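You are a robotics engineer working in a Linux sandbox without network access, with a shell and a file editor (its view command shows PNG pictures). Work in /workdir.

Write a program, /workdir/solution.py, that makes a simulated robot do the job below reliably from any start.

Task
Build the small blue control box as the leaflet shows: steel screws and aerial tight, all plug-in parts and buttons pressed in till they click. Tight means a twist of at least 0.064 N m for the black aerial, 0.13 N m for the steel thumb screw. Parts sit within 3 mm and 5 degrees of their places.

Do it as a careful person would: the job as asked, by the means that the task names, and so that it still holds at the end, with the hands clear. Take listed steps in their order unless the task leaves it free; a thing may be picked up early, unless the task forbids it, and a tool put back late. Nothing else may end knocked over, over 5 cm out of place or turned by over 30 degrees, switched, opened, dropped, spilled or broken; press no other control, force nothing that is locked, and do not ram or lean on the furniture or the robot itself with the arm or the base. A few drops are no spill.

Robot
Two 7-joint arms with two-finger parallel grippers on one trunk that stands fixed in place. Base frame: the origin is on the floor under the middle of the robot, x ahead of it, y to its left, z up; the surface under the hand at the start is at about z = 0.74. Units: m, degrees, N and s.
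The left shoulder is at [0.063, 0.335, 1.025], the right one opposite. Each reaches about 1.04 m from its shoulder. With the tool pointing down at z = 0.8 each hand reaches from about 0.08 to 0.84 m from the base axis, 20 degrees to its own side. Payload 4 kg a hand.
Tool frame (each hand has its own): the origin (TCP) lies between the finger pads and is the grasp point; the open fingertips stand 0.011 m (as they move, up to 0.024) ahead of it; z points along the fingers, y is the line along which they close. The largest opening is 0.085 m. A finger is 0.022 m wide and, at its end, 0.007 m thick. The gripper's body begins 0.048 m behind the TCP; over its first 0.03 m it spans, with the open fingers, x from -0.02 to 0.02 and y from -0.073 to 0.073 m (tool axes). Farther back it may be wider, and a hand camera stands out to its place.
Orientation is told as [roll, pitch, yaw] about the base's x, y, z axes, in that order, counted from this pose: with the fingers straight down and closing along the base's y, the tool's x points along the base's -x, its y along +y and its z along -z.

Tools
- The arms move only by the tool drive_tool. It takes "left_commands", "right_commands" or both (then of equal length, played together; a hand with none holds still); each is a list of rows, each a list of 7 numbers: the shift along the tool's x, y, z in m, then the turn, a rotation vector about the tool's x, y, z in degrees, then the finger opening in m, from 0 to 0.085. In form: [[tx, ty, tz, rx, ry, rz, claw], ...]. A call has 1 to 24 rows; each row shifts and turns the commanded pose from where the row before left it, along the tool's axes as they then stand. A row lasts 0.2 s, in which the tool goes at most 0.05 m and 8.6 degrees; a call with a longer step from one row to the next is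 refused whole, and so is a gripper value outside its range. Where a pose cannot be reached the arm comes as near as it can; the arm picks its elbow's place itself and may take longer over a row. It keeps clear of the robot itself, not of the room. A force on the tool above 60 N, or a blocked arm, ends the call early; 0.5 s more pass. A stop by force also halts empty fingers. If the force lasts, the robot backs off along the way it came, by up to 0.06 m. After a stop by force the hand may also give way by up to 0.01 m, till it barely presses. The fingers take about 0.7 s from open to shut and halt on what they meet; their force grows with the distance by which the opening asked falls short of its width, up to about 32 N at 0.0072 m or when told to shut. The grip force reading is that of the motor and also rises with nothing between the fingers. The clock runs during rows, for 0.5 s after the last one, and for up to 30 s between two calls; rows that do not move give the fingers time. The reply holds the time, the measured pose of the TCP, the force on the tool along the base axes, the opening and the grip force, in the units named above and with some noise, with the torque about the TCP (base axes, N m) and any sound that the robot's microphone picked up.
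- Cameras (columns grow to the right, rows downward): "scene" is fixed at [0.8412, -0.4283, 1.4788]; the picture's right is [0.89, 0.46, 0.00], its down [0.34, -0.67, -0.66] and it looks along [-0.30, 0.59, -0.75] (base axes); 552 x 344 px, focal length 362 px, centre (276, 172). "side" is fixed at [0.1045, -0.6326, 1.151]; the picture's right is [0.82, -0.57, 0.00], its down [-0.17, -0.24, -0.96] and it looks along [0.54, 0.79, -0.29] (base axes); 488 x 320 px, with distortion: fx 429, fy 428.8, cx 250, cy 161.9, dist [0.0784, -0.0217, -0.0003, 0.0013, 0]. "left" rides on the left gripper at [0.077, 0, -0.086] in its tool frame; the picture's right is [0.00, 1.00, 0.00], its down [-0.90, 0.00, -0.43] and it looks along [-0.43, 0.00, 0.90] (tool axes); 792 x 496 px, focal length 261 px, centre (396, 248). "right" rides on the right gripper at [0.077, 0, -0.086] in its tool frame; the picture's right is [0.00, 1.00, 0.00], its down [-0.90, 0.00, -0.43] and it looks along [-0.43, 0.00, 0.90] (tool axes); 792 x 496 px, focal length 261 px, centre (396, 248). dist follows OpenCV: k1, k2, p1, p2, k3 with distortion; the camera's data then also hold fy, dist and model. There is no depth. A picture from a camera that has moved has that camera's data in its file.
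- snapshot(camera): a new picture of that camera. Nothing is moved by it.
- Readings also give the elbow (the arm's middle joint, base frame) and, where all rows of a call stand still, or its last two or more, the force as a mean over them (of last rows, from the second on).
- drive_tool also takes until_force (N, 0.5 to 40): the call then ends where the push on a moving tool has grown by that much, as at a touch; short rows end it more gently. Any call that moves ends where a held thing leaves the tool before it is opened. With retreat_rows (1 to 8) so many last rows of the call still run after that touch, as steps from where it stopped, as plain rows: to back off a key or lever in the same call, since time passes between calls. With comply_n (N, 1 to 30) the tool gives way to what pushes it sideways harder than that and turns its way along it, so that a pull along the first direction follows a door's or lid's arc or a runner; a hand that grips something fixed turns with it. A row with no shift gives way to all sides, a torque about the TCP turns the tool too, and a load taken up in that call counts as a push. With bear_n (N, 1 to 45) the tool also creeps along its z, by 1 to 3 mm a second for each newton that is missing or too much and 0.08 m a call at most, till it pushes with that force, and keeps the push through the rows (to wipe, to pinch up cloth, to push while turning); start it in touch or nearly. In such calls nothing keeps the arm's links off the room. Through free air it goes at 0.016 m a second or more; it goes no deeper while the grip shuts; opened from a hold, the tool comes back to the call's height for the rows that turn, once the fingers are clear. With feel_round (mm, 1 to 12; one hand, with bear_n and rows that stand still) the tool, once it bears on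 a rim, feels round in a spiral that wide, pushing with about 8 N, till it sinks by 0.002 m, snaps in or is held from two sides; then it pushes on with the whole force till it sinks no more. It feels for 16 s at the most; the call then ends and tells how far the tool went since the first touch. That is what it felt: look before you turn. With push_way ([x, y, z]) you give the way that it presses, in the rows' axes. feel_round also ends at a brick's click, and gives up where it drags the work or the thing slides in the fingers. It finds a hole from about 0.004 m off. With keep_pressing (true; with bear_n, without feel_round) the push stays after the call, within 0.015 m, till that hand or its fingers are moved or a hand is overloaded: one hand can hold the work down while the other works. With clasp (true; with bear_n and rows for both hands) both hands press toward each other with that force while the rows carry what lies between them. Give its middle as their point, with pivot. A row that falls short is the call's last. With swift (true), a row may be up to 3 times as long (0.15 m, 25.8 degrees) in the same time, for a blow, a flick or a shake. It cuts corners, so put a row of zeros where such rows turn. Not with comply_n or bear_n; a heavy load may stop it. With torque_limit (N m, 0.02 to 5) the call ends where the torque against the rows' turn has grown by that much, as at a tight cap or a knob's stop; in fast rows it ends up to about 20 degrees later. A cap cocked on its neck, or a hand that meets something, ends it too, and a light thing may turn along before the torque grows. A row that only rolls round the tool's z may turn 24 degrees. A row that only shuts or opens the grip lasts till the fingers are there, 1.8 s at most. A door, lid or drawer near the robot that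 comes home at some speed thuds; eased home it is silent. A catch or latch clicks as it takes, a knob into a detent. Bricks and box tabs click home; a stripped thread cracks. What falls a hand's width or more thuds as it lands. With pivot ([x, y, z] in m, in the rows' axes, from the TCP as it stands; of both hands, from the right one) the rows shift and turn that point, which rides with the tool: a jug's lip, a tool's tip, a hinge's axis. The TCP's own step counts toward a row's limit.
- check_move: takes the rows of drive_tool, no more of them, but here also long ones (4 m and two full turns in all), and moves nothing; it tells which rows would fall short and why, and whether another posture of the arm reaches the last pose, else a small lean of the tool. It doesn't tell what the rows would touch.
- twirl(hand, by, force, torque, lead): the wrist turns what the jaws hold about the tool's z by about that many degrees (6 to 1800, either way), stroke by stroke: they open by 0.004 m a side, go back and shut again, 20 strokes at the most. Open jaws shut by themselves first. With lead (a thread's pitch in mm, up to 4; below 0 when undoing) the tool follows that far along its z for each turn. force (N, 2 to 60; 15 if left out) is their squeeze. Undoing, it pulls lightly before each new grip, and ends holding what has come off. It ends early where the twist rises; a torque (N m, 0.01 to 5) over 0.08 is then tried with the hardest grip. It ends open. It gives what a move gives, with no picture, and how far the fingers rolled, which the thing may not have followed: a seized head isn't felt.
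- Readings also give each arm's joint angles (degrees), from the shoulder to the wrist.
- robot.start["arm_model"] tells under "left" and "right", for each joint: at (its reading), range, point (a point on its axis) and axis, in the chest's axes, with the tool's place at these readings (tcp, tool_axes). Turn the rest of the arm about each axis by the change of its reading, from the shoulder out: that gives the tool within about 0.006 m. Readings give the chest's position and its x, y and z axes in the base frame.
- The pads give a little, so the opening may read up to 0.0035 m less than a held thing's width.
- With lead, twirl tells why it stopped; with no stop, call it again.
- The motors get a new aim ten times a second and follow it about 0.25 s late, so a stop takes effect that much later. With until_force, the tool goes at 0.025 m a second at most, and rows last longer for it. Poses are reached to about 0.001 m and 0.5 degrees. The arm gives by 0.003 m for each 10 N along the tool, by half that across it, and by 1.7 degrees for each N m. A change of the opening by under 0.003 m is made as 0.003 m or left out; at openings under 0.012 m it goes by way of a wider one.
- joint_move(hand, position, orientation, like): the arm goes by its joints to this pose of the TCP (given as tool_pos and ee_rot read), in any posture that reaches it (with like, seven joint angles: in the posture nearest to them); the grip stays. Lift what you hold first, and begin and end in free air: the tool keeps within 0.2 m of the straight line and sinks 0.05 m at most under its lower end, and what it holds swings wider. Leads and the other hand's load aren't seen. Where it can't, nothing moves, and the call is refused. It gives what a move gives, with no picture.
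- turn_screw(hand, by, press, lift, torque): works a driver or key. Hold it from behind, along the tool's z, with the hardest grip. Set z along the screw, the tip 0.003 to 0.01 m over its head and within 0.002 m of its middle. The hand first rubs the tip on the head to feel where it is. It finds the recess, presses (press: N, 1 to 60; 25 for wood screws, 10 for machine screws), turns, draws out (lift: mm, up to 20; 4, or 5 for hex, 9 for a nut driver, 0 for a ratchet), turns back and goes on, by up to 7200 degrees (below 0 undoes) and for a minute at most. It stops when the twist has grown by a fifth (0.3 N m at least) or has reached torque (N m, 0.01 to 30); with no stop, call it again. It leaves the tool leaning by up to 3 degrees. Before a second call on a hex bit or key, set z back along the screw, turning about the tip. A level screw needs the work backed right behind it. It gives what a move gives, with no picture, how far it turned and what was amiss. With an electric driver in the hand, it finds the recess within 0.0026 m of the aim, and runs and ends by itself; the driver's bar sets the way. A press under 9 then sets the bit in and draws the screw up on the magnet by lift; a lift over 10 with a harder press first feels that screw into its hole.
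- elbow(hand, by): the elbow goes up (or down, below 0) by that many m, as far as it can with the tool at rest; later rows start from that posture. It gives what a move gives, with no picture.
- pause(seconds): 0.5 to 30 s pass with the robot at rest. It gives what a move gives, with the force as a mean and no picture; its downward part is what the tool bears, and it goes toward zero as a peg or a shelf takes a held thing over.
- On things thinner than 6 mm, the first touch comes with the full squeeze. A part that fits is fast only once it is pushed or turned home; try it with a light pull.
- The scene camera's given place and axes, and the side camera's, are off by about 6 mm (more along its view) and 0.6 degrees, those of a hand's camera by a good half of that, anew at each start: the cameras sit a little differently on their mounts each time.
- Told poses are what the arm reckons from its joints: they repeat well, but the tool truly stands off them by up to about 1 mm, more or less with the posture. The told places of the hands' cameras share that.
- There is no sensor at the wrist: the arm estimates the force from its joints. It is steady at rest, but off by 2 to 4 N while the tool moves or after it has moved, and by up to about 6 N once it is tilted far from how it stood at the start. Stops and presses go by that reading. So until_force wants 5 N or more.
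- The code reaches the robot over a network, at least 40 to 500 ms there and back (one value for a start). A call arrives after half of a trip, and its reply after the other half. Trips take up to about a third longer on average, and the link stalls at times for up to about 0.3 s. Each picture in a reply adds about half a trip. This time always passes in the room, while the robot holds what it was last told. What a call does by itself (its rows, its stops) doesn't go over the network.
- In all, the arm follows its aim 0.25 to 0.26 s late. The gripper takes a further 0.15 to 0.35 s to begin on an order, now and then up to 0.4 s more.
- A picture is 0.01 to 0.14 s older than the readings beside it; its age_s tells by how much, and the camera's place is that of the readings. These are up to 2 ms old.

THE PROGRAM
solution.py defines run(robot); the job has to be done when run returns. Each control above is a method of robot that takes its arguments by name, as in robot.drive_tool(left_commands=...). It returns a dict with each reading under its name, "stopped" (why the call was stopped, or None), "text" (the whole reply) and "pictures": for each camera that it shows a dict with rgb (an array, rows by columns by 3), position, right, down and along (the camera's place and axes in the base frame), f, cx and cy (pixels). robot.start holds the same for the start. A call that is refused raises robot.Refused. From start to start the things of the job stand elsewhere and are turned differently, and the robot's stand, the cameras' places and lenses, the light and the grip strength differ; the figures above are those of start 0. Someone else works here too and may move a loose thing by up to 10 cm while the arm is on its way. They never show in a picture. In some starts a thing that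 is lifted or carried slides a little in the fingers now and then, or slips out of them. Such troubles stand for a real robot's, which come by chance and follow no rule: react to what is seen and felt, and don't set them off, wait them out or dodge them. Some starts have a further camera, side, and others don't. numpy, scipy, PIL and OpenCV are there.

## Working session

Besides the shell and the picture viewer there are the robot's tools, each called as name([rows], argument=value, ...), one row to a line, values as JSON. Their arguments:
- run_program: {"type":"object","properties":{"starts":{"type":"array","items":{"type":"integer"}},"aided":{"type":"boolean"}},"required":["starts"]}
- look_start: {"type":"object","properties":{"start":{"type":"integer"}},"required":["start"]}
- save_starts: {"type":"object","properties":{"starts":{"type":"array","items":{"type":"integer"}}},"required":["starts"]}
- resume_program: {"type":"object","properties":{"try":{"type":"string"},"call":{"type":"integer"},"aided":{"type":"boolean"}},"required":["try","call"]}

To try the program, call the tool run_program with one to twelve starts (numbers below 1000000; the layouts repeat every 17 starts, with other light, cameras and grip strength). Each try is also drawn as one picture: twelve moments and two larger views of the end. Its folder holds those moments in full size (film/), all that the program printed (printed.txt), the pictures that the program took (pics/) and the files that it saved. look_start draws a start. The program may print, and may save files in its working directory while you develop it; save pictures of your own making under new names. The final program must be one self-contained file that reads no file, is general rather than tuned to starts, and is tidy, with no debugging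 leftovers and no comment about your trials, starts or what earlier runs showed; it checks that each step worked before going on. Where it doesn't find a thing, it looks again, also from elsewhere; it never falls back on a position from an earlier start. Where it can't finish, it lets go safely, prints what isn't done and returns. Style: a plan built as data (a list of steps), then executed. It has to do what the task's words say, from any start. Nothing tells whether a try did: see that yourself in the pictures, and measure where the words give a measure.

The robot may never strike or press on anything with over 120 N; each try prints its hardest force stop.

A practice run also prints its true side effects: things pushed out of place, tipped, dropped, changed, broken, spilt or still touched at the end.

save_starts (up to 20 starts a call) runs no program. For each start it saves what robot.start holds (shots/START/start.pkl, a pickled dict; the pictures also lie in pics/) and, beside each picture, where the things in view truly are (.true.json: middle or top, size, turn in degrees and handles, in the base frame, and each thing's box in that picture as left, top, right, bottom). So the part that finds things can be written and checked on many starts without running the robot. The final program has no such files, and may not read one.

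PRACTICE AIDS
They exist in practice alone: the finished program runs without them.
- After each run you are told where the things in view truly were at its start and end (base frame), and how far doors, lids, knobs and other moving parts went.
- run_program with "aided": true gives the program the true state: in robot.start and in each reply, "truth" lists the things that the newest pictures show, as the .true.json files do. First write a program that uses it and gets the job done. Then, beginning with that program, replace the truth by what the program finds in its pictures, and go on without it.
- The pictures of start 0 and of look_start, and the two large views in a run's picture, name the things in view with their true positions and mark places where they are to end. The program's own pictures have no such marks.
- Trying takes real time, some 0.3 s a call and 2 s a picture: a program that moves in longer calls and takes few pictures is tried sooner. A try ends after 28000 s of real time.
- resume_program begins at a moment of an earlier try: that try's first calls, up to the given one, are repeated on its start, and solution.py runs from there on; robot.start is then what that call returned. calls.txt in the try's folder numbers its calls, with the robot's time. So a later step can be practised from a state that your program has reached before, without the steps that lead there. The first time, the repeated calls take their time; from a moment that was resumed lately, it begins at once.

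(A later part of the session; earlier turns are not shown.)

run_program(starts=[20,22,28,32], aided=true)

```text
start 20: the program ran to its end; ended at 1692 s after 566 calls; force stops 0; side effects: none; picture: runs/030_start20/film.png
truly, at the start (base frame, m): blue control box middle [0.684, 0.02, 0.762], turned 176.0 degrees; circuit board middle [0.406, 0.214, 0.75], turned -94.0 degrees; blue box lid middle [0.495, -0.195, 0.756], turned -6.0 degrees; orange relay middle [0.537, 0.037, 0.753], turned -31.0 degrees; radio card middle [0.645, 0.283, 0.759], turned -116.0 degrees; battery pack middle [0.468, 0.318, 0.754], turned -136.0 degrees; steel thumb screw middle [0.739, 0.368, 0.752], turned 24.0 degrees; steel thumb screw middle [0.477, 0.108, 0.752], turned 180.0 degrees; marker tile middle [0.483, -0.037, 0.747], turned -103.0 degrees; green run button middle [0.496, -0.094, 0.747], turned -97.0 degrees; white home button middle [0.413, 0.031, 0.747], turned 11.0 degrees; black grip button middle [0.674, 0.119, 0.747], turned 94.0 degrees; red stop mushroom middle [0.661, -0.112, 0.754], turned -84.0 degrees; black aerial middle [0.647, 0.19, 0.791], turned -116.0 degrees; brass pinion middle [0.525, -0.345, 0.75], turned -90.0 degrees; toothed jaw middle [0.601, -0.357, 0.773], turned -85.0 degrees
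truly, at the end (base frame, m): blue control box middle [0.656, 0.014, 0.762], turned -90.0 degrees; circuit board middle [0.652, -0.002, 0.762], turned -90.0 degrees; blue box lid middle [0.656, 0.013, 0.794], turned -90.0 degrees; orange relay middle [0.644, -0.027, 0.77], turned -90.0 degrees; radio card middle [0.677, 0.001, 0.769], turned -91.0 degrees; battery pack middle [0.662, 0.066, 0.76], turned -90.0 degrees; steel thumb screw middle [0.612, 0.083, 0.79], turned -21.0 degrees; steel thumb screw middle [0.699, -0.056, 0.79], turned 68.0 degrees; marker tile middle [0.672, -0.024, 0.796], turned -90.0 degrees; green run button middle [0.629, 0.046, 0.8], turned -83.0 degrees; white home button middle [0.628, 0.002, 0.8], turned -4.0 degrees; black grip button middle [0.628, -0.042, 0.8], turned 94.0 degrees; red stop mushroom middle [0.674, 0.017, 0.816], turned -70.0 degrees; black aerial middle [0.693, 0.073, 0.829], turned -128.0 degrees; gripper motor middle [0.525, -0.42, 0.764], turned -82.0 degrees; brass pinion middle [0.525, -0.345, 0.75], turned -90.0 degrees

start 22: the program ran to its end; ended at 1447 s after 516 calls; force stops 0; side effects: none; picture: runs/030_start22/film.png
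truly, at the start (base frame, m): blue control box middle [0.675, 0.02, 0.762], turned -81.0 degrees; circuit board middle [0.452, -0.043, 0.75], turned -124.0 degrees; blue box lid middle [0.645, -0.189, 0.756], turned -69.0 degrees; orange relay middle [0.463, 0.08, 0.753], turned 127.0 degrees; radio card middle [0.741, 0.264, 0.759], turned -85.0 degrees; battery pack middle [0.571, 0.151, 0.754], turned -26.0 degrees; steel thumb screw middle [0.647, 0.293, 0.752], turned 84.0 degrees; steel thumb screw middle [0.477, 0.232, 0.752], turned -30.0 degrees; marker tile middle [0.792, 0.029, 0.747], turned -39.0 degrees; green run button middle [0.509, -0.014, 0.747], turned -178.0 degrees; white home button middle [0.651, 0.147, 0.747], turned 5.0 degrees; black grip button middle [0.513, -0.279, 0.747], turned -91.0 degrees; red stop mushroom middle [0.786, -0.061, 0.754], turned -41.0 degrees; black aerial middle [0.791, 0.185, 0.791], turned -85.0 degrees; board rest middle [0.58, 0.225, 0.746], turned -90.0 degrees; small parts holder middle [0.764, 0.237, 0.751], turned -85.0 degrees
truly, at the end (base frame, m): blue control box middle [0.652, 0.008, 0.762], turned -97.0 degrees; circuit board middle [0.647, -0.007, 0.762], turned -97.0 degrees; blue box lid middle [0.653, 0.008, 0.794], turned -97.0 degrees; orange relay middle [0.636, -0.031, 0.77], turned 84.0 degrees; radio card middle [0.672, -0.006, 0.769], turned -97.0 degrees; battery pack middle [0.665, 0.059, 0.76], turned -97.0 degrees; steel thumb screw middle [0.688, -0.065, 0.79], turned 14.0 degrees; steel thumb screw middle [0.617, 0.082, 0.79], turned -81.0 degrees; marker tile middle [0.664, -0.031, 0.796], turned -97.0 degrees; green run button middle [0.629, 0.043, 0.8], turned -171.0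 degrees; white home button middle [0.624, -0.001, 0.8], turned -2.0 degrees; black grip button middle [0.618, -0.044, 0.8], turned -68.0 degrees; red stop mushroom middle [0.671, 0.01, 0.816], turned -33.0 degrees; black aerial middle [0.696, 0.063, 0.829], turned -87.0 degrees; marker plate middle [0.545, -0.502, 0.774], turned -90.0 degrees; gripper motor middle [0.575, -0.42, 0.764], turned -82.0 degrees

start 28: the program ran to its end; ended at 2290 s after 995 calls; force stops 0; side effects: none; picture: runs/030_start28/film.png
truly, at the start (base frame, m): blue control box middle [0.571, 0.07, 0.762], turned 40.0 degrees; circuit board middle [0.547, 0.23, 0.762], turned -82.0 degrees; blue box lid middle [0.66, -0.162, 0.756], turned -74.0 degrees; orange relay middle [0.358, 0.101, 0.753], turned -134.0 degrees; radio card middle [0.705, 0.268, 0.759], turned -89.0 degrees; battery pack middle [0.866, 0.296, 0.754], turned -95.0 degrees; steel thumb screw middle [0.581, 0.347, 0.752], turned 88.0 degrees; steel thumb screw middle [0.703, 0.079, 0.752], turned 53.0 degrees; marker tile middle [0.472, -0.104, 0.747], turned 81.0 degrees; green run button middle [0.416, -0.118, 0.747], turned -59.0 degrees; white home button middle [0.43, 0.065, 0.747], turned 170.0 degrees; black grip button middle [0.716, -0.009, 0.747], turned 142.0 degrees; red stop mushroom middle [0.382, 0.033, 0.754], turned 88.0 degrees; black aerial middle [0.748, 0.186, 0.791], turned -89.0 degrees; board rest middle [0.547, 0.23, 0.746], turned -82.0 degrees; brass pinion middle [0.525, -0.345, 0.75], turned -90.0 degrees
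truly, at the end (base frame, m): blue control box middle [0.589, 0.083, 0.762], turned 44.0 degrees; circuit board middle [0.603, 0.091, 0.762], turned 45.0 degrees; blue box lid middle [0.589, 0.083, 0.794], turned 44.0 degrees; orange relay middle [0.627, 0.103, 0.77], turned -135.0 degrees; radio card middle [0.583, 0.106, 0.769], turned -134.0 degrees; steel thumb screw middle [0.608, 0.162, 0.79], turned -18.0 degrees; steel thumb screw middle [0.535, 0.201, 0.752], turned -137.0 degrees; marker tile middle [0.472, -0.104, 0.747], turned 81.0 degrees; green run button middle [0.416, -0.118, 0.747], turned -59.0 degrees; white home button middle [0.43, 0.065, 0.747], turned 170.0 degrees; black grip button middle [0.716, -0.009, 0.747], turned 142.0 degrees; red stop mushroom middle [0.382, 0.033, 0.754], turned 88.0 degrees; black aerial middle [0.748, 0.186, 0.791], turned -89.0 degrees; marker plate middle [0.495, -0.502, 0.774], turned -90.0 degrees; gripper motor middle [0.525, -0.42, 0.764], turned -82.0 degrees; brass pinion middle [0.525, -0.345, 0.75], turned -90.0 degrees
board: the board slipped out of the fingers
battery: the battery is not where it was
battery: the battery slipped out of the fingers
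first screw: there is nothing between the fingers to turn
second screw: the second screw is not to be seen
second screw: no hand can bring the second screw to its seat
second screw: no hand can bring the second screw to its seat
second screw: no hand can bring the second screw to its seat
second screw: no hand can bring the second screw to its seat
second screw: no hand can bring the second screw to its seat
second screw: no hand can bring the second screw to its seat
second screw: no hand can bring the second screw to its seat
Not done: second screw, tile, green button, white button, black button, mushroom, aerial

start 32: the program ran to its end; ended at 1538 s after 560 calls; force stops 0; side effects: none; picture: runs/030_start32/film.png
truly, at the start (base frame, m): blue control box middle [0.711, 0.1, 0.762], turned -4.0 degrees; circuit board middle [0.457, 0.223, 0.75], turned 12.0 degrees; blue box lid middle [0.745, -0.087, 0.756], turned -107.0 degrees; orange relay middle [0.465, 0.066, 0.753], turned 153.0 degrees; radio card middle [0.74, 0.308, 0.759], turned -93.0 degrees; battery pack middle [0.667, 0.341, 0.754], turned 86.0 degrees; steel thumb screw middle [0.766, 0.424, 0.752], turned -125.0 degrees; steel thumb screw middle [0.632, 0.383, 0.752], turned 46.0 degrees; marker tile middle [0.681, 0.206, 0.747], turned -44.0 degrees; green run button middle [0.473, 0.133, 0.747], turned -126.0 degrees; white home button middle [0.448, -0.145, 0.747], turned 90.0 degrees; black grip button middle [0.567, -0.127, 0.747], turned 13.0 degrees; red stop mushroom middle [0.561, -0.074, 0.754], turned 90.0 degrees; black aerial middle [0.777, 0.223, 0.791], turned -93.0 degrees; board rest middle [0.58, 0.275, 0.746], turned -90.0 degrees;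 small parts holder middle [0.758, 0.279, 0.751], turned -93.0 degrees
truly, at the end (base frame, m): blue control box middle [0.67, 0.085, 0.762], turned 61.0 degrees; circuit board middle [0.681, 0.097, 0.762], turned 61.0 degrees; blue box lid middle [0.67, 0.085, 0.794], turned 61.0 degrees; orange relay middle [0.7, 0.115, 0.77], turned -118.0 degrees; radio card middle [0.657, 0.106, 0.769], turned -119.0 degrees; battery pack middle [0.639, 0.042, 0.76], turned 61.0 degrees; steel thumb screw middle [0.675, 0.003, 0.79], turned 176.0 degrees; steel thumb screw middle [0.665, 0.167, 0.79], turned -43.0 degrees; marker tile middle [0.674, 0.125, 0.796], turned 61.0 degrees; green run button middle [0.679, 0.043, 0.8], turned -126.0 degrees; white home button middle [0.7, 0.082, 0.8], turned 121.0 degrees; black grip button middle [0.722, 0.12, 0.8], turned 44.0 degrees; red stop mushroom middle [0.652, 0.09, 0.816], turned 106.0 degrees; black aerial middle [0.609, 0.05, 0.829], turned -102.0 degrees; marker plate middle [0.545, -0.452, 0.774], turned -90.0 degrees; marker plate holder middle [0.545, -0.452, 0.747], turned -90.0 degrees
```

```bash
cd /workdir; grep -v -e '  measure .* err' -e '  load' -e until_force runs/030_start28/log.txt | cut -c1-220
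```

```text
[0 0] STEP box
[40 59] stock: missing ['rest']
[40 59] STEP board
[40 59]  take board left w 20 lean 0 at (547 230 762) cost 5.2
[51 94]     drive_tool {} z 849.0 gap 0.0 F (0.9 0.5 1.7) | stopped in row 4: the held thing left the tool
[52 96] TROUBLE in take the board slipped out of the fingers score 0.72
[52 96] PRINT board: the board slipped out of the fingers
[93 146] stock: missing ['rest']
[93 146]  hunt board
[106 194]   near (547 230 750) 0.50 ('(541 232 762)', 'tilt 0', 'err(0.1 -0.1 0.6 0.4) tilt 0')
[106 194]  take board left w 20 lean 0 at (541 232 762) cost 5.2
[116 227]   gap 20.0 force 30
[125 246]   tried (0.0 0.0) height 0.7 clicked False
[125 246]   let go, height 0.7
[130 251]   confirm 0.67 (-0.2 0.3 -0.7) err(-0.7 -0.7 0.0 0.1) tilt 0
[130 251] STEP relay
[130 251]  take relay right w 22.0 lean 0 at (358 100 753) cost 3.6
[141 270]   gap 22.0 force 30
[151 285]     drive_tool {'bear_n': 22} z 793.4 gap 22.0 F (-10.5 -6.5 20.5) | heard: snap
[151 285]   tried (0.0 0.0) height 0.1 clicked True
[151 285]   let go, height 0.1
[153 288] STEP card
[153 288]  take card left w 32 lean 0 at (705 268 760) cost 4.6
[164 309]   gap 32.0 force 30
[175 325]     drive_tool {'bear_n': 16} z 792.4 gap 32.0 F (-5.9 1.7 13.8) | heard: snap
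[175 325]   tried (0.0 0.0) height -0.7 clicked True
[175 325]   let go, height -0.7
[177 328] STEP battery
[177 328]  take battery left w 22 lean 20 at (867 297 754) cost 22.2
[190 347]   gap 22.0 force 30
[190 347]   put at (452 108 740) tilt 0
[197 363]   let go, height -0.0
[199 366]  hunt battery
[212 401]   near (452 108 754) 0.54 ('(452 107 754)', 'tilt 0', 'err(0.4 0.4 0.0 0.2) tilt 0')
[212 401]  take battery right w 50.0 lean 0 at (452 107 754) cost 8.5
[217 422] TROUBLE in measure the battery is not where it was score 0.02
[217 422] PRINT battery: the battery is not where it was
[257 470] stock: missing []
[257 470]  take battery right w 50.0 lean 0 at (451 199 754) cost 7.4
[267 494]     drive_tool {} z 835.0 gap 23.5 F (-2.3 -0.1 -0.4) | stopped in row 4: the held thing left the tool
[268 496] TROUBLE in take the battery slipped out of the fingers score 0.89
[268 496] PRINT battery: the battery slipped out of the fingers
[309 546] stock: missing []
[309 546]  hunt battery
[322 595]   near (451 199 754) 0.57 ('(456 196 754)', 'tilt 0', 'err(0.1 0.3 0.0 -0.3) tilt 0')
[322 595]  take battery right w 50.0 lean 0 at (456 196 754) cost 9.6
[333 626]   gap 50.0 force 29
[344 641]     drive_tool {'bear_n': 20} z 784.3 gap 50.0 F (-5.8 -3.6 14.7) | heard: snap
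[344 641]   tried (0.0 0.0) height 0.2 clicked True
[344 641]   let go, height 0.3
[346 644] STEP lid
[346 644]  take lid right w 38 lean 0 at (660 -162 756) cost 5.4
[357 661]   gap 37.5 force 30
[367 680]   tried (0.0 0.0) height 0.1 clicked False
[367 680]   let go, height 0.1
[372 685]   confirm 0.70 (-0.2 0.4 0.3) err(0.5 -0.8 0.0 -0.0) tilt 0
[372 685] STEP first screw
[372 685]  take first screw left w 18 lean 0 at (581 347 752) cost 4.0
[383 704]   gap 18.0 force 30
[393 720]   tried (0.0 0.0) height 5.1 clicked False
[393 720]   let go, height 0.6
[404 749]     twirl {'by': 120, 'torque': 0.045} z 820.2 gap 27.5 F (0.1 0.2 1.8) | strokes: 2 / elbow 298
[406 762]     twirl {'by': 120, 'torque': 0.045} z 820.3 gap 27.5 F (0.4 -1.4 3.1) | strokes: 2 / elbow 288
[408 775]     twirl {'by': 120, 'torque': 0.045} z 820.2 gap 27.5 F (0.0 -0.2 3.5) | strokes: 2 / elbow 286
[410 788]     twirl {'by': 120, 'torque': 0.045} z 820.6 gap 27.5 F (-0.7 -1.0 0.7) | strokes: 2 / elbow 286
[412 803]     twirl {'by': 120, 'torque': 0.045} z 820.7 gap 27.5 F (-0.9 -1.0 1.4) | strokes: 2 / elbow 285
[414 817]     twirl {'by': 120, 'torque': 0.045} z 821.0 gap 26.5 F (0.5 0.0 0.9) | strokes: 2 / elbow 285
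[416 831]     twirl {'by': 120, 'torque': 0.045} z 821.8 gap 27.5 F (-0.3 -0.5 1.7) | strokes: 2 / elbow 284
[418 847]     twirl {'by': 120, 'torque': 0.045} z 820.5 gap 26.5 F (-0.2 -0.2 0.1) | strokes: 2 / elbow 285
[420 868]     twirl {'by': 120, 'torque': 0.045} z 821.6 gap 27.5 F (-0.6 -1.4 2.4) | strokes: 3 / elbow 282
[422 884]     twirl {'by': 120, 'torque': 0.045} z 821.2 gap 27.5 F (-0.6 -1.1 1.4) | strokes: 2 / elbow 285
[424 898]     twirl {'by': 120, 'torque': 0.045} z 822.0 gap 26.5 F (-0.3 -1.3 3.3) | strokes: 2 / elbow 286
[426 930]     twirl {'by': 120, 'torque': 0.045} z 821.1 gap 27.5 F (-1.0 -1.4 1.2) | strokes: 4 / elbow 298
[428 953]     twirl {'by': 120, 'torque': 0.045} z 822.2 gap 27.5 F (0.2 -2.2 1.7) | strokes: 3 / elbow 284
[430 967]     twirl {'by': 120, 'torque': 0.045} z 821.6 gap 27.5 F (0.6 -1.4 1.0) | strokes: 2 / elbow 285
[432 989]     twirl {'by': 120, 'torque': 0.045} z 820.5 gap 26.5 F (-1.0 -0.7 0.8) | strokes: 3 / elbow 291
[434 1006]     twirl {'by': 120, 'torque': 0.045} z 821.6 gap 27.2 F (-1.1 -2.1 3.2) | fingers rolled: 3.0 / strokes: 2 / stopped: the twist at the wrist rose to the torque asked for / elbow 207
[436 1014]     twirl {'by': 50, 'torque': 0.145} z 821.7 gap 26.7 F (-0.4 -1.3 1.0) | fingers rolled: 50.0 / elbow 233
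[438 1031]     twirl {'by': 50, 'torque': 0.145} z 817.9 gap 0.0 F (-1.9 -0.5 2.9) | fingers rolled: 1.0 / stopped: the grip shut on nothing / elbow 197
[438 1031] PRINT first screw: there is nothing between the fingers to turn
[479 1079] stock: missing ['second screw']
[479 1079]  take first screw left w 18 lean 0 at (703 79 752) cost 6.3
[490 1105]   gap 18.0 force 30
[500 1120]   tried (0.0 0.0) height 16.2 clicked False
[506 1128]   tried (0.0 0.0) height 12.7 clicked False
[512 1135]   tried (1.3 0.0) height 12.7 clicked False
[518 1144]   tried (-1.3 0.0) height 6.5 clicked False
[518 1144]   let go, height 2.0
[529 1177]     twirl {'by': 120, 'torque': 0.045} z 822.1 gap 28.8 F (-0.7 -2.1 0.7) | strokes: 2 / elbow 319
[531 1190]     twirl {'by': 120, 'torque': 0.045} z 820.0 gap 28.5 F (-1.2 -1.5 0.6) | strokes: 2 / elbow 318
[533 1204]     twirl {'by': 120, 'torque': 0.045} z 820.0 gap 28.8 F (-0.7 -0.6 2.5) | strokes: 2 / elbow 316
[535 1223]     twirl {'by': 120, 'torque': 0.045} z 820.3 gap 26.5 F (-1.6 -1.6 0.1) | fingers rolled: 68.0 / strokes: 3 / stopped: the twist at the wrist rose to the torque asked for / elbow 291
[537 1238]     twirl {'by': 50, 'torque': 0.145} z 821.0 gap 27.5 F (-1.1 -0.4 2.8) | fingers rolled: 11.0 / strokes: 2 / stopped: the twist at the wrist rose to the torque asked for / elbow 246
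[539 1251]     twirl {'by': 30, 'torque': 0.19} z 821.1 gap 27.5 F (-2.0 -0.3 0.5) | fingers rolled: 1.0 / strokes: 2 / stopped: the twist at the wrist rose to the torque asked for / elbow 237
[539 1251]   let go, height 2.1
[544 1256]   confirm 0.71 (-0.1 -0.2 -0.2) err(-0.4 0.3 0.0 0.0) tilt 0
[544 1256] STEP second screw
[544 1256] TROUBLE in insert the second screw is not to be seen score 0.71
[544 1256] PRINT second screw: the second screw is not to be seen
[584 1302] stock: missing ['second screw']
[584 1302]  hunt second screw
[597 1349]   near (703 79 752) 0.18 ('(619 67 793)', 'tilt 53', 'err(11.1 -94.8 5.5 0.0) tilt 0')
[601 1394] TROUBLE in travel the right arm has no clear way score 0.36
[601 1394] TROUBLE in travel the right arm has no clear way score 0.36
[601 1394] TROUBLE in travel the right arm has no clear way score 0.36
[606 1404]   near (996 -241 746) 0.01 ('(703 79 752)', 'tilt 0', 'err(94.7 -83.1 -38.0 0.0) tilt 0')
[623 1455]   near (810 185 789) 0.27 ('(817 189 755)', 'tilt 137', 'err(208.8 26.9 -38.0 0.0) tilt 0')
[637 1501]   near (828 229 771) 0.13 ('(815 176 754)', 'tilt 117', 'err(206.7 13.6 -38.0 0.0) tilt 0')
[637 1501] TROUBLE in insert no hand can bring the second screw to its seat score 0.36
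[637 1501] PRINT second screw: no hand can bring the second screw to its seat
[677 1563] stock: missing ['second screw']
[677 1563]  hunt second screw
[694 1613]   near (817 189 755) 0.28 ('(816 188 755)', 'tilt 139', 'err(208.5 26.4 -38.0 0.0) tilt 0')
[710 1671]   near (812 195 781) 0.29 ('(816 188 755)', 'tilt 137', 'err(208.5 26.0 -38.0 0.0) tilt 0')
[710 1671] TROUBLE in insert no hand can bring the second screw to its seat score 0.37
[710 1671] PRINT second screw: no hand can bring the second screw to its seat
[750 1732] stock: missing ['second screw']
[750 1732]  hunt second screw
[767 1784]   near (816 188 755) 0.28 ('(816 187 755)', 'tilt 140', 'err(208.2 25.3 -38.0 0.0) tilt 0')
[779 1846]   near (536 202 753) 0.44 ('(535 200 753)', 'tilt 110', 'err(0.5 -0.8 1.0 0.0) tilt 108')
[779 1846] TROUBLE in insert no hand can bring the second screw to its seat score 0.36
[779 1846] PRINT second screw: no hand can bring the second screw to its seat
[819 1905] stock: missing ['second screw']
[819 1905]  hunt second screw
[832 1954]   near (535 200 753) 0.46 ('(535 200 753)', 'tilt 110', 'err(0.5 -0.9 1.0 0.0) tilt 108')
[832 1954] TROUBLE in insert no hand can bring the second screw to its seat score 0.36
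[832 1954] PRINT second screw: no hand can bring the second screw to its seat
[872 2015] stock: missing ['second screw']
[872 2015]  hunt second screw
[885 2063]   near (535 200 753) 0.48 ('(536 200 753)', 'tilt 109', 'err(0.6 -0.8 1.0 0.0) tilt 108')
[885 2063] TROUBLE in insert no hand can bring the second screw to its seat score 0.37
[885 2063] PRINT second screw: no hand can bring the second screw to its seat
[925 2122] stock: missing ['second screw']
[925 2122]  hunt second screw
[938 2167]   near (536 200 753) 0.46 ('(536 200 753)', 'tilt 110', 'err(0.5 -0.6 1.0 0.0) tilt 108')
[938 2167] TROUBLE in insert no hand can bring the second screw to its seat score 0.35
[938 2167] PRINT second screw: no hand can bring the second screw to its seat
[978 2226] stock: missing ['second screw']
[978 2226]  hunt second screw
[991 2272]   near (536 200 753) 0.47 ('(536 200 753)', 'tilt 110', 'err(0.5 -0.6 1.0 0.0) tilt 108')
[991 2272] TROUBLE in insert no hand can bring the second screw to its seat score 0.40
[991 2272] PRINT second screw: no hand can bring the second screw to its seat
[991 2272] PRINT Not done: second screw, tile, green button, white button, black button, mushroom, aerial
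[995 2290] END real 1932 cpu 322
```

View /workdir/runs/030_start28/film.png

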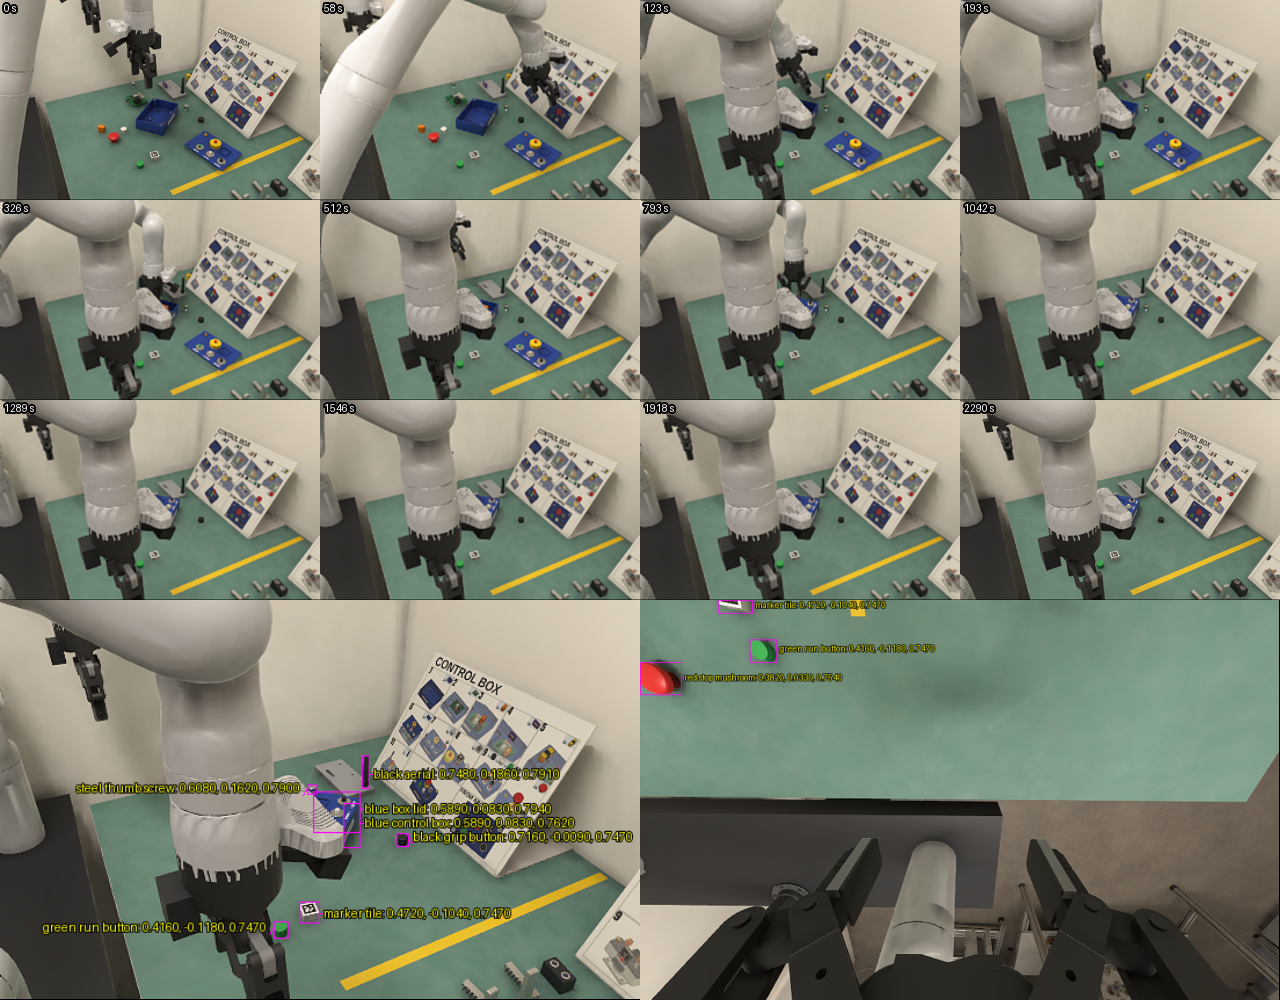

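```bash
cd /workdir; sed -n '/STEP first screw/,/STEP tile/p' runs/030_start20/log.txt | grep -v until_force | cut -c1-200; echo; sed -n '/STEP first screw/,/nothing between/p' runs/030_start28/log.txt | grep -v twirl | cut -c1-200;  sed -n '/nothing between/,/STEP second/p' runs/030_start28/log.txt | grep -v twirl | cut -c1-200
```

```text
[193 384] STEP first screw
[193 384]  take first screw right w 18 lean 0 at (477 108 752) cost 4.5
[196 392]   measure first screw 0.72 err(-0.8 -0.3 0.0 0.0) tilt 0
[203 405]   gap 17.9 force 32
[206 410]   load (0.1 -0.3 0.0) (-0.0 -0.0 -0.0) gap 17.9 0.69 err(-0.7 1.4 0.7 0.0) tilt 1
[206 410]   measure lid 0.82 err(-0.8 1.5 0.0 -0.1) tilt 0
[210 416]   load (0.1 -0.3 0.0) (-0.0 -0.0 -0.0) gap 17.9 0.69 err(-1.0 1.4 -0.1 0.0) tilt 1
[210 416]   measure lid 0.67 err(-1.0 1.4 0.0 -0.1) tilt 0
[213 424]   tried (0.0 0.0) height 5.0 clicked False
[213 424]   let go, height 0.5
[219 437]   measure first screw 0.72 err(-0.0 0.1 -0.5 0.0) tilt 0
[224 454]     twirl {'by': 120, 'torque': 0.045} z 820.5 gap 27.7 F (1.1 0.8 0.9) | strokes: 2 / elbow -162
[226 469]     twirl {'by': 120, 'torque': 0.045} z 820.8 gap 27.7 F (-0.2 3.0 -0.1) | strokes: 2 / elbow -162
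[228 483]     twirl {'by': 120, 'torque': 0.045} z 820.8 gap 26.3 F (-0.7 1.4 -0.6) | strokes: 2 / elbow -163
[230 497]     twirl {'by': 120, 'torque': 0.045} z 820.5 gap 27.7 F (-0.9 3.0 -0.1) | strokes: 2 / elbow -164
[232 510]     twirl {'by': 120, 'torque': 0.045} z 820.1 gap 27.7 F (-1.0 2.2 0.7) | strokes: 2 / elbow -163
[234 532]     twirl {'by': 120, 'torque': 0.045} z 820.1 gap 27.7 F (-1.3 2.2 -0.6) | strokes: 3 / elbow -168
[236 545]     twirl {'by': 120, 'torque': 0.045} z 820.0 gap 27.7 F (-0.9 1.3 -0.5) | strokes: 2 / elbow -165
[238 559]     twirl {'by': 120, 'torque': 0.045} z 820.1 gap 27.7 F (-0.4 3.0 -1.1) | strokes: 2 / elbow -166
[240 572]     twirl {'by': 120, 'torque': 0.045} z 820.2 gap 26.3 F (-0.5 1.8 -1.0) | strokes: 2 / elbow -165
[242 586]     twirl {'by': 120, 'torque': 0.045} z 820.0 gap 27.7 F (0.1 0.7 -0.1) | strokes: 2 / elbow -167
[244 599]     twirl {'by': 120, 'torque': 0.045} z 820.7 gap 27.7 F (-1.6 2.4 -0.6) | strokes: 2 / elbow -166
[246 620]     twirl {'by': 120, 'torque': 0.045} z 820.8 gap 27.7 F (-0.1 0.9 -0.6) | strokes: 3 / elbow -166
[248 633]     twirl {'by': 120, 'torque': 0.045} z 820.7 gap 27.7 F (-0.6 1.7 -0.7) | strokes: 2 / elbow -167
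[250 649]     twirl {'by': 120, 'torque': 0.045} z 821.3 gap 27.7 F (-0.8 0.1 -0.7) | strokes: 2 / elbow -169
[252 662]     twirl {'by': 120, 'torque': 0.045} z 822.0 gap 26.3 F (1.4 2.5 0.1) | strokes: 2 / elbow -169
[254 676]     twirl {'by': 120, 'torque': 0.045} z 820.3 gap 27.7 F (0.4 2.1 -0.9) | strokes: 2 / elbow -167
[256 689]     twirl {'by': 120, 'torque': 0.045} z 820.6 gap 27.7 F (-0.7 1.4 0.4) | strokes: 2 / elbow -168
[258 709]     twirl {'by': 120, 'torque': 0.045} z 820.7 gap 26.3 F (-1.3 3.0 -0.4) | strokes: 2 / elbow -183
[260 724]     twirl {'by': 120, 'torque': 0.045} z 821.4 gap 27.7 F (0.0 1.8 -0.2) | fingers rolled: 2.0 / strokes: 2 / stopped: the twist at the wrist rose to the torque asked for / elbow -193
[262 737]     twirl {'by': 50, 'torque': 0.145} z 821.1 gap 26.9 F (-0.1 2.0 0.2) | fingers rolled: 12.0 / strokes: 2 / stopped: the twist at the wrist rose to the torque asked for / elbow -191
[264 750]     twirl {'by': 30, 'torque': 0.19} z 820.6 gap 27.7 F (0.0 1.5 -0.4) | fingers rolled: 2.0 / strokes: 2 / stopped: the twist at the wrist rose to the torque asked for / elbow -194
[264 750]   let go, height 1.6
[269 756]   measure lid 0.77 err(-0.8 0.4 0.0 -0.1) tilt 0
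[269 756]   confirm 0.67 (-0.2 -0.1 0.5) err(0.1 0.3 0.0 0.0) tilt 0
[269 756] STEP second screw
[269 756]  take second screw left w 18 lean 0 at (739 368 752) cost 5.8
[274 773]   measure second screw 0.69 err(0.0 -0.2 0.0 0.0) tilt 0
[281 786]   gap 17.9 force 31
[284 790]   load (-0.3 0.4 0.0) (0.0 -0.0 0.0) gap 17.9 0.49 err(0.5 0.2 0.1 0.0) tilt 1
[284 790]   measure lid 0.70 err(0.2 -0.7 0.0 -0.6) tilt 0
[288 795]   load (-0.3 0.4 0.0) (0.0 -0.0 0.0) gap 17.9 0.52 err(-0.2 1.0 0.1 0.0) tilt 1
[288 795]   measure lid 0.64 err(0.1 -0.6 0.0 -0.6) tilt 0
[291 803]   tried (0.0 0.0) height 5.1 clicked False
[291 803]   let go, height 0.6
[297 818]   measure second screw 0.73 err(-1.3 -0.3 -0.5 0.0) tilt 0
[302 835]     twirl {'by': 120, 'torque': 0.045} z 820.7 gap 26.3 F (-2.3 1.1 -0.6) | strokes: 2 / elbow 258
[304 848]     twirl {'by': 120, 'torque': 0.045} z 820.2 gap 26.3 F (-1.0 1.7 0.0) | strokes: 2 / elbow 253
[306 862]     twirl {'by': 120, 'torque': 0.045} z 820.3 gap 27.7 F (-2.3 2.0 0.7) | strokes: 2 / elbow 251
[308 875]     twirl {'by': 120, 'torque': 0.045} z 820.2 gap 26.3 F (-1.5 1.1 0.8) | strokes: 2 / elbow 251
[310 888]     twirl {'by': 120, 'torque': 0.045} z 820.1 gap 26.3 F (-1.6 2.5 1.6) | strokes: 2 / elbow 250
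[312 902]     twirl {'by': 120, 'torque': 0.045} z 820.4 gap 27.7 F (-1.8 1.1 1.2) | strokes: 2 / elbow 250
[314 916]     twirl {'by': 120, 'torque': 0.045} z 819.6 gap 26.3 F (-1.6 2.1 0.6) | strokes: 2 / elbow 248
[316 930]     twirl {'by': 120, 'torque': 0.045} z 820.0 gap 26.3 F (-0.2 3.6 -0.7) | strokes: 2 / elbow 251
[318 943]     twirl {'by': 120, 'torque': 0.045} z 819.4 gap 27.7 F (-1.4 2.2 -0.2) | strokes: 2 / elbow 246
[320 957]     twirl {'by': 120, 'torque': 0.045} z 821.5 gap 26.3 F (-0.5 2.0 1.1) | strokes: 2 / elbow 250
[322 971]     twirl {'by': 120, 'torque': 0.045} z 821.6 gap 26.3 F (-0.5 3.0 0.7) | strokes: 2 / elbow 247
[324 984]     twirl {'by': 120, 'torque': 0.045} z 819.8 gap 27.7 F (-1.7 2.9 1.2) | strokes: 2 / elbow 248
[326 998]     twirl {'by': 120, 'torque': 0.045} z 819.6 gap 26.3 F (-1.3 2.5 0.7) | strokes: 2 / elbow 247
[328 1012]     twirl {'by': 120, 'torque': 0.045} z 818.9 gap 26.3 F (-0.6 2.9 -1.7) | strokes: 2 / elbow 246
[330 1025]     twirl {'by': 120, 'torque': 0.045} z 821.5 gap 27.7 F (-0.6 1.3 0.9) | strokes: 2 / elbow 249
[332 1038]     twirl {'by': 120, 'torque': 0.045} z 821.7 gap 26.3 F (-0.7 2.8 0.6) | strokes: 2 / elbow 247
[334 1052]     twirl {'by': 120, 'torque': 0.045} z 819.4 gap 26.3 F (-1.2 1.7 0.2) | strokes: 2 / elbow 247
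[336 1065]     twirl {'by': 120, 'torque': 0.045} z 821.8 gap 27.7 F (-2.2 2.4 -0.3) | strokes: 2 / elbow 247
[338 1082]     twirl {'by': 120, 'torque': 0.045} z 819.7 gap 26.3 F (-2.1 0.9 0.2) | fingers rolled: 1.0 / strokes: 2 / stopped: the twist at the wrist rose to the torque asked for / elbow 177
[340 1095]     twirl {'by': 50, 'torque': 0.145} z 820.7 gap 27.7 F (-2.1 0.8 -0.7) | fingers rolled: 2.0 / strokes: 2 / stopped: the twist at the wrist rose to the torque asked for / elbow 184
[342 1109]     twirl {'by': 30, 'torque': 0.19} z 821.0 gap 27.7 F (-0.7 1.3 0.1) | fingers rolled: 1.0 / strokes: 2 / stopped: the twist at the wrist rose to the torque asked for / elbow 181
[342 1109]   let go, height 2.0
[347 1115]   measure lid 0.75 err(-0.6 -1.1 0.0 0.1) tilt 0
[347 1115]   confirm 0.70 (-0.4 0.5 1.1) err(0.5 -1.5 0.0 0.0) tilt 0
[347 1115] STEP tile

[372 685] STEP first screw
[372 685]  take first screw left w 18 lean 0 at (581 347 752) cost 4.0
[376 694]   measure first screw 0.70 err(-0.2 -0.4 0.0 0.0) tilt 0
[383 704]   gap 18.0 force 30
[386 709]   load (0.6 -0.6 -0.0) (0.0 -0.0 0.0) gap 18.0 0.47 err(0.0 -0.4 0.2 0.0) tilt 0
[386 709]   measure lid 0.75 err(0.1 -0.1 0.0 0.0) tilt 0
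[390 713]   load (0.6 -0.6 -0.0) (0.0 -0.0 0.0) gap 18.0 0.37 err(-0.5 -0.1 -0.3 0.0) tilt 0
[390 713]   measure lid 0.72 err(0.1 -0.2 0.0 0.0) tilt 0
[392 718]     drive_tool {'until_force': 6} z 824.1 gap 18.0 F (-1.0 -1.0 2.8) | stopped in row 13: 
[393 720]     drive_tool {'until_force': 6} z 824.1 gap 18.0 F (-1.1 -1.0 2.9) | stopped in row 6: 
[393 720]   tried (0.0 0.0) height 5.1 clicked False
[393 720]   let go, height 0.6
[399 733]   measure first screw 0.74 err(-0.5 -0.1 -0.5 0.0) tilt 0
[438 1031] PRINT first screw: there is nothing between the fingers to turn
[438 1031] PRINT first screw: there is nothing between the fingers to turn
[479 1079] stock: missing ['second screw']
[479 1079]  take first screw left w 18 lean 0 at (703 79 752) cost 6.3
[483 1095]   measure first screw 0.68 err(-0.3 0.2 0.0 0.0) tilt 0
[490 1105]   gap 18.0 force 30
[493 1110]   load (0.0 -0.5 -0.0) (-0.0 0.0 -0.0) gap 18.0 0.45 err(-0.2 -0.4 0.6 0.0) tilt 1
[493 1110]   measure lid 0.72 err(0.4 0.2 0.0 0.2) tilt 0
[497 1114]   load (0.0 -0.5 -0.0) (-0.0 0.0 -0.0) gap 18.0 0.40 err(-0.2 -0.2 1.3 0.0) tilt 0
[497 1114]   measure lid 0.71 err(0.1 0.0 0.0 0.2) tilt 0
[499 1118]     drive_tool {'until_force': 6} z 836.0 gap 17.5 F (-1.9 -1.1 -0.1) | stopped in row 11: 
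[500 1120]     drive_tool {'until_force': 6} z 835.2 gap 17.5 F (-1.1 0.1 0.9) | stopped in row 6: 
[500 1120]   tried (0.0 0.0) height 16.2 clicked False
[503 1122]   load (0.0 -0.5 -3.3) (-0.0 0.0 -0.0) gap 17.5 0.47 err(0.3 -2.5 -7.2 0.0) tilt 36
[503 1122]   measure lid 0.70 err(0.1 0.2 0.0 -0.5) tilt 0
[505 1126]     drive_tool {'until_force': 6} z 835.0 gap 17.5 F (-1.0 -1.5 3.0) | stopped in row 7: 
[506 1128]     drive_tool {'until_force': 6} z 835.0 gap 17.5 F (-0.7 -1.9 2.8) | stopped in row 7: 
[506 1128]   tried (0.0 0.0) height 12.7 clicked False
[509 1130]   load (0.0 -0.5 -3.3) (-0.0 0.0 -0.0) gap 17.5 0.42 err(0.6 -2.5 -7.3 0.0) tilt 36
[509 1130]   measure lid 0.70 err(0.3 0.3 0.0 -0.5) tilt 0
[511 1133]     drive_tool {'until_force': 6} z 835.0 gap 17.5 F (-1.0 -0.8 1.7) | stopped in row 7: 
[512 1135]     drive_tool {'until_force': 6} z 835.0 gap 17.5 F (-0.8 -0.7 1.8) | stopped in row 6: 
[512 1135]   tried (1.3 0.0) height 12.7 clicked False
[515 1137]   load (-0.0 -0.5 -9.2) (-0.0 0.0 -0.0) gap 17.5 0.39 err(0.1 0.3 10.9 0.0) tilt 0
[515 1137]   measure lid 0.71 err(0.1 0.2 0.0 -0.5) tilt 0
[517 1142]     drive_tool {'until_force': 6} z 834.8 gap 17.5 F (-2.4 -0.9 0.7) | stopped in row 12: 
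[518 1144]     drive_tool {'until_force': 6} z 834.7 gap 17.5 F (-2.7 -0.3 0.9) | stopped in row 6: 
[518 1144]   tried (-1.3 0.0) height 6.5 clicked False
[518 1144]   let go, height 2.0
[524 1155]   measure first screw 0.45 err(1.4 0.3 3.5 0.0) tilt 0
[539 1251]   let go, height 2.1
[544 1256]   measure lid 0.78 err(0.1 -0.4 0.0 0.5) tilt 0
[544 1256]   confirm 0.71 (-0.1 -0.2 -0.2) err(-0.4 0.3 0.0 0.0) tilt 0
[544 1256] STEP second screw
```

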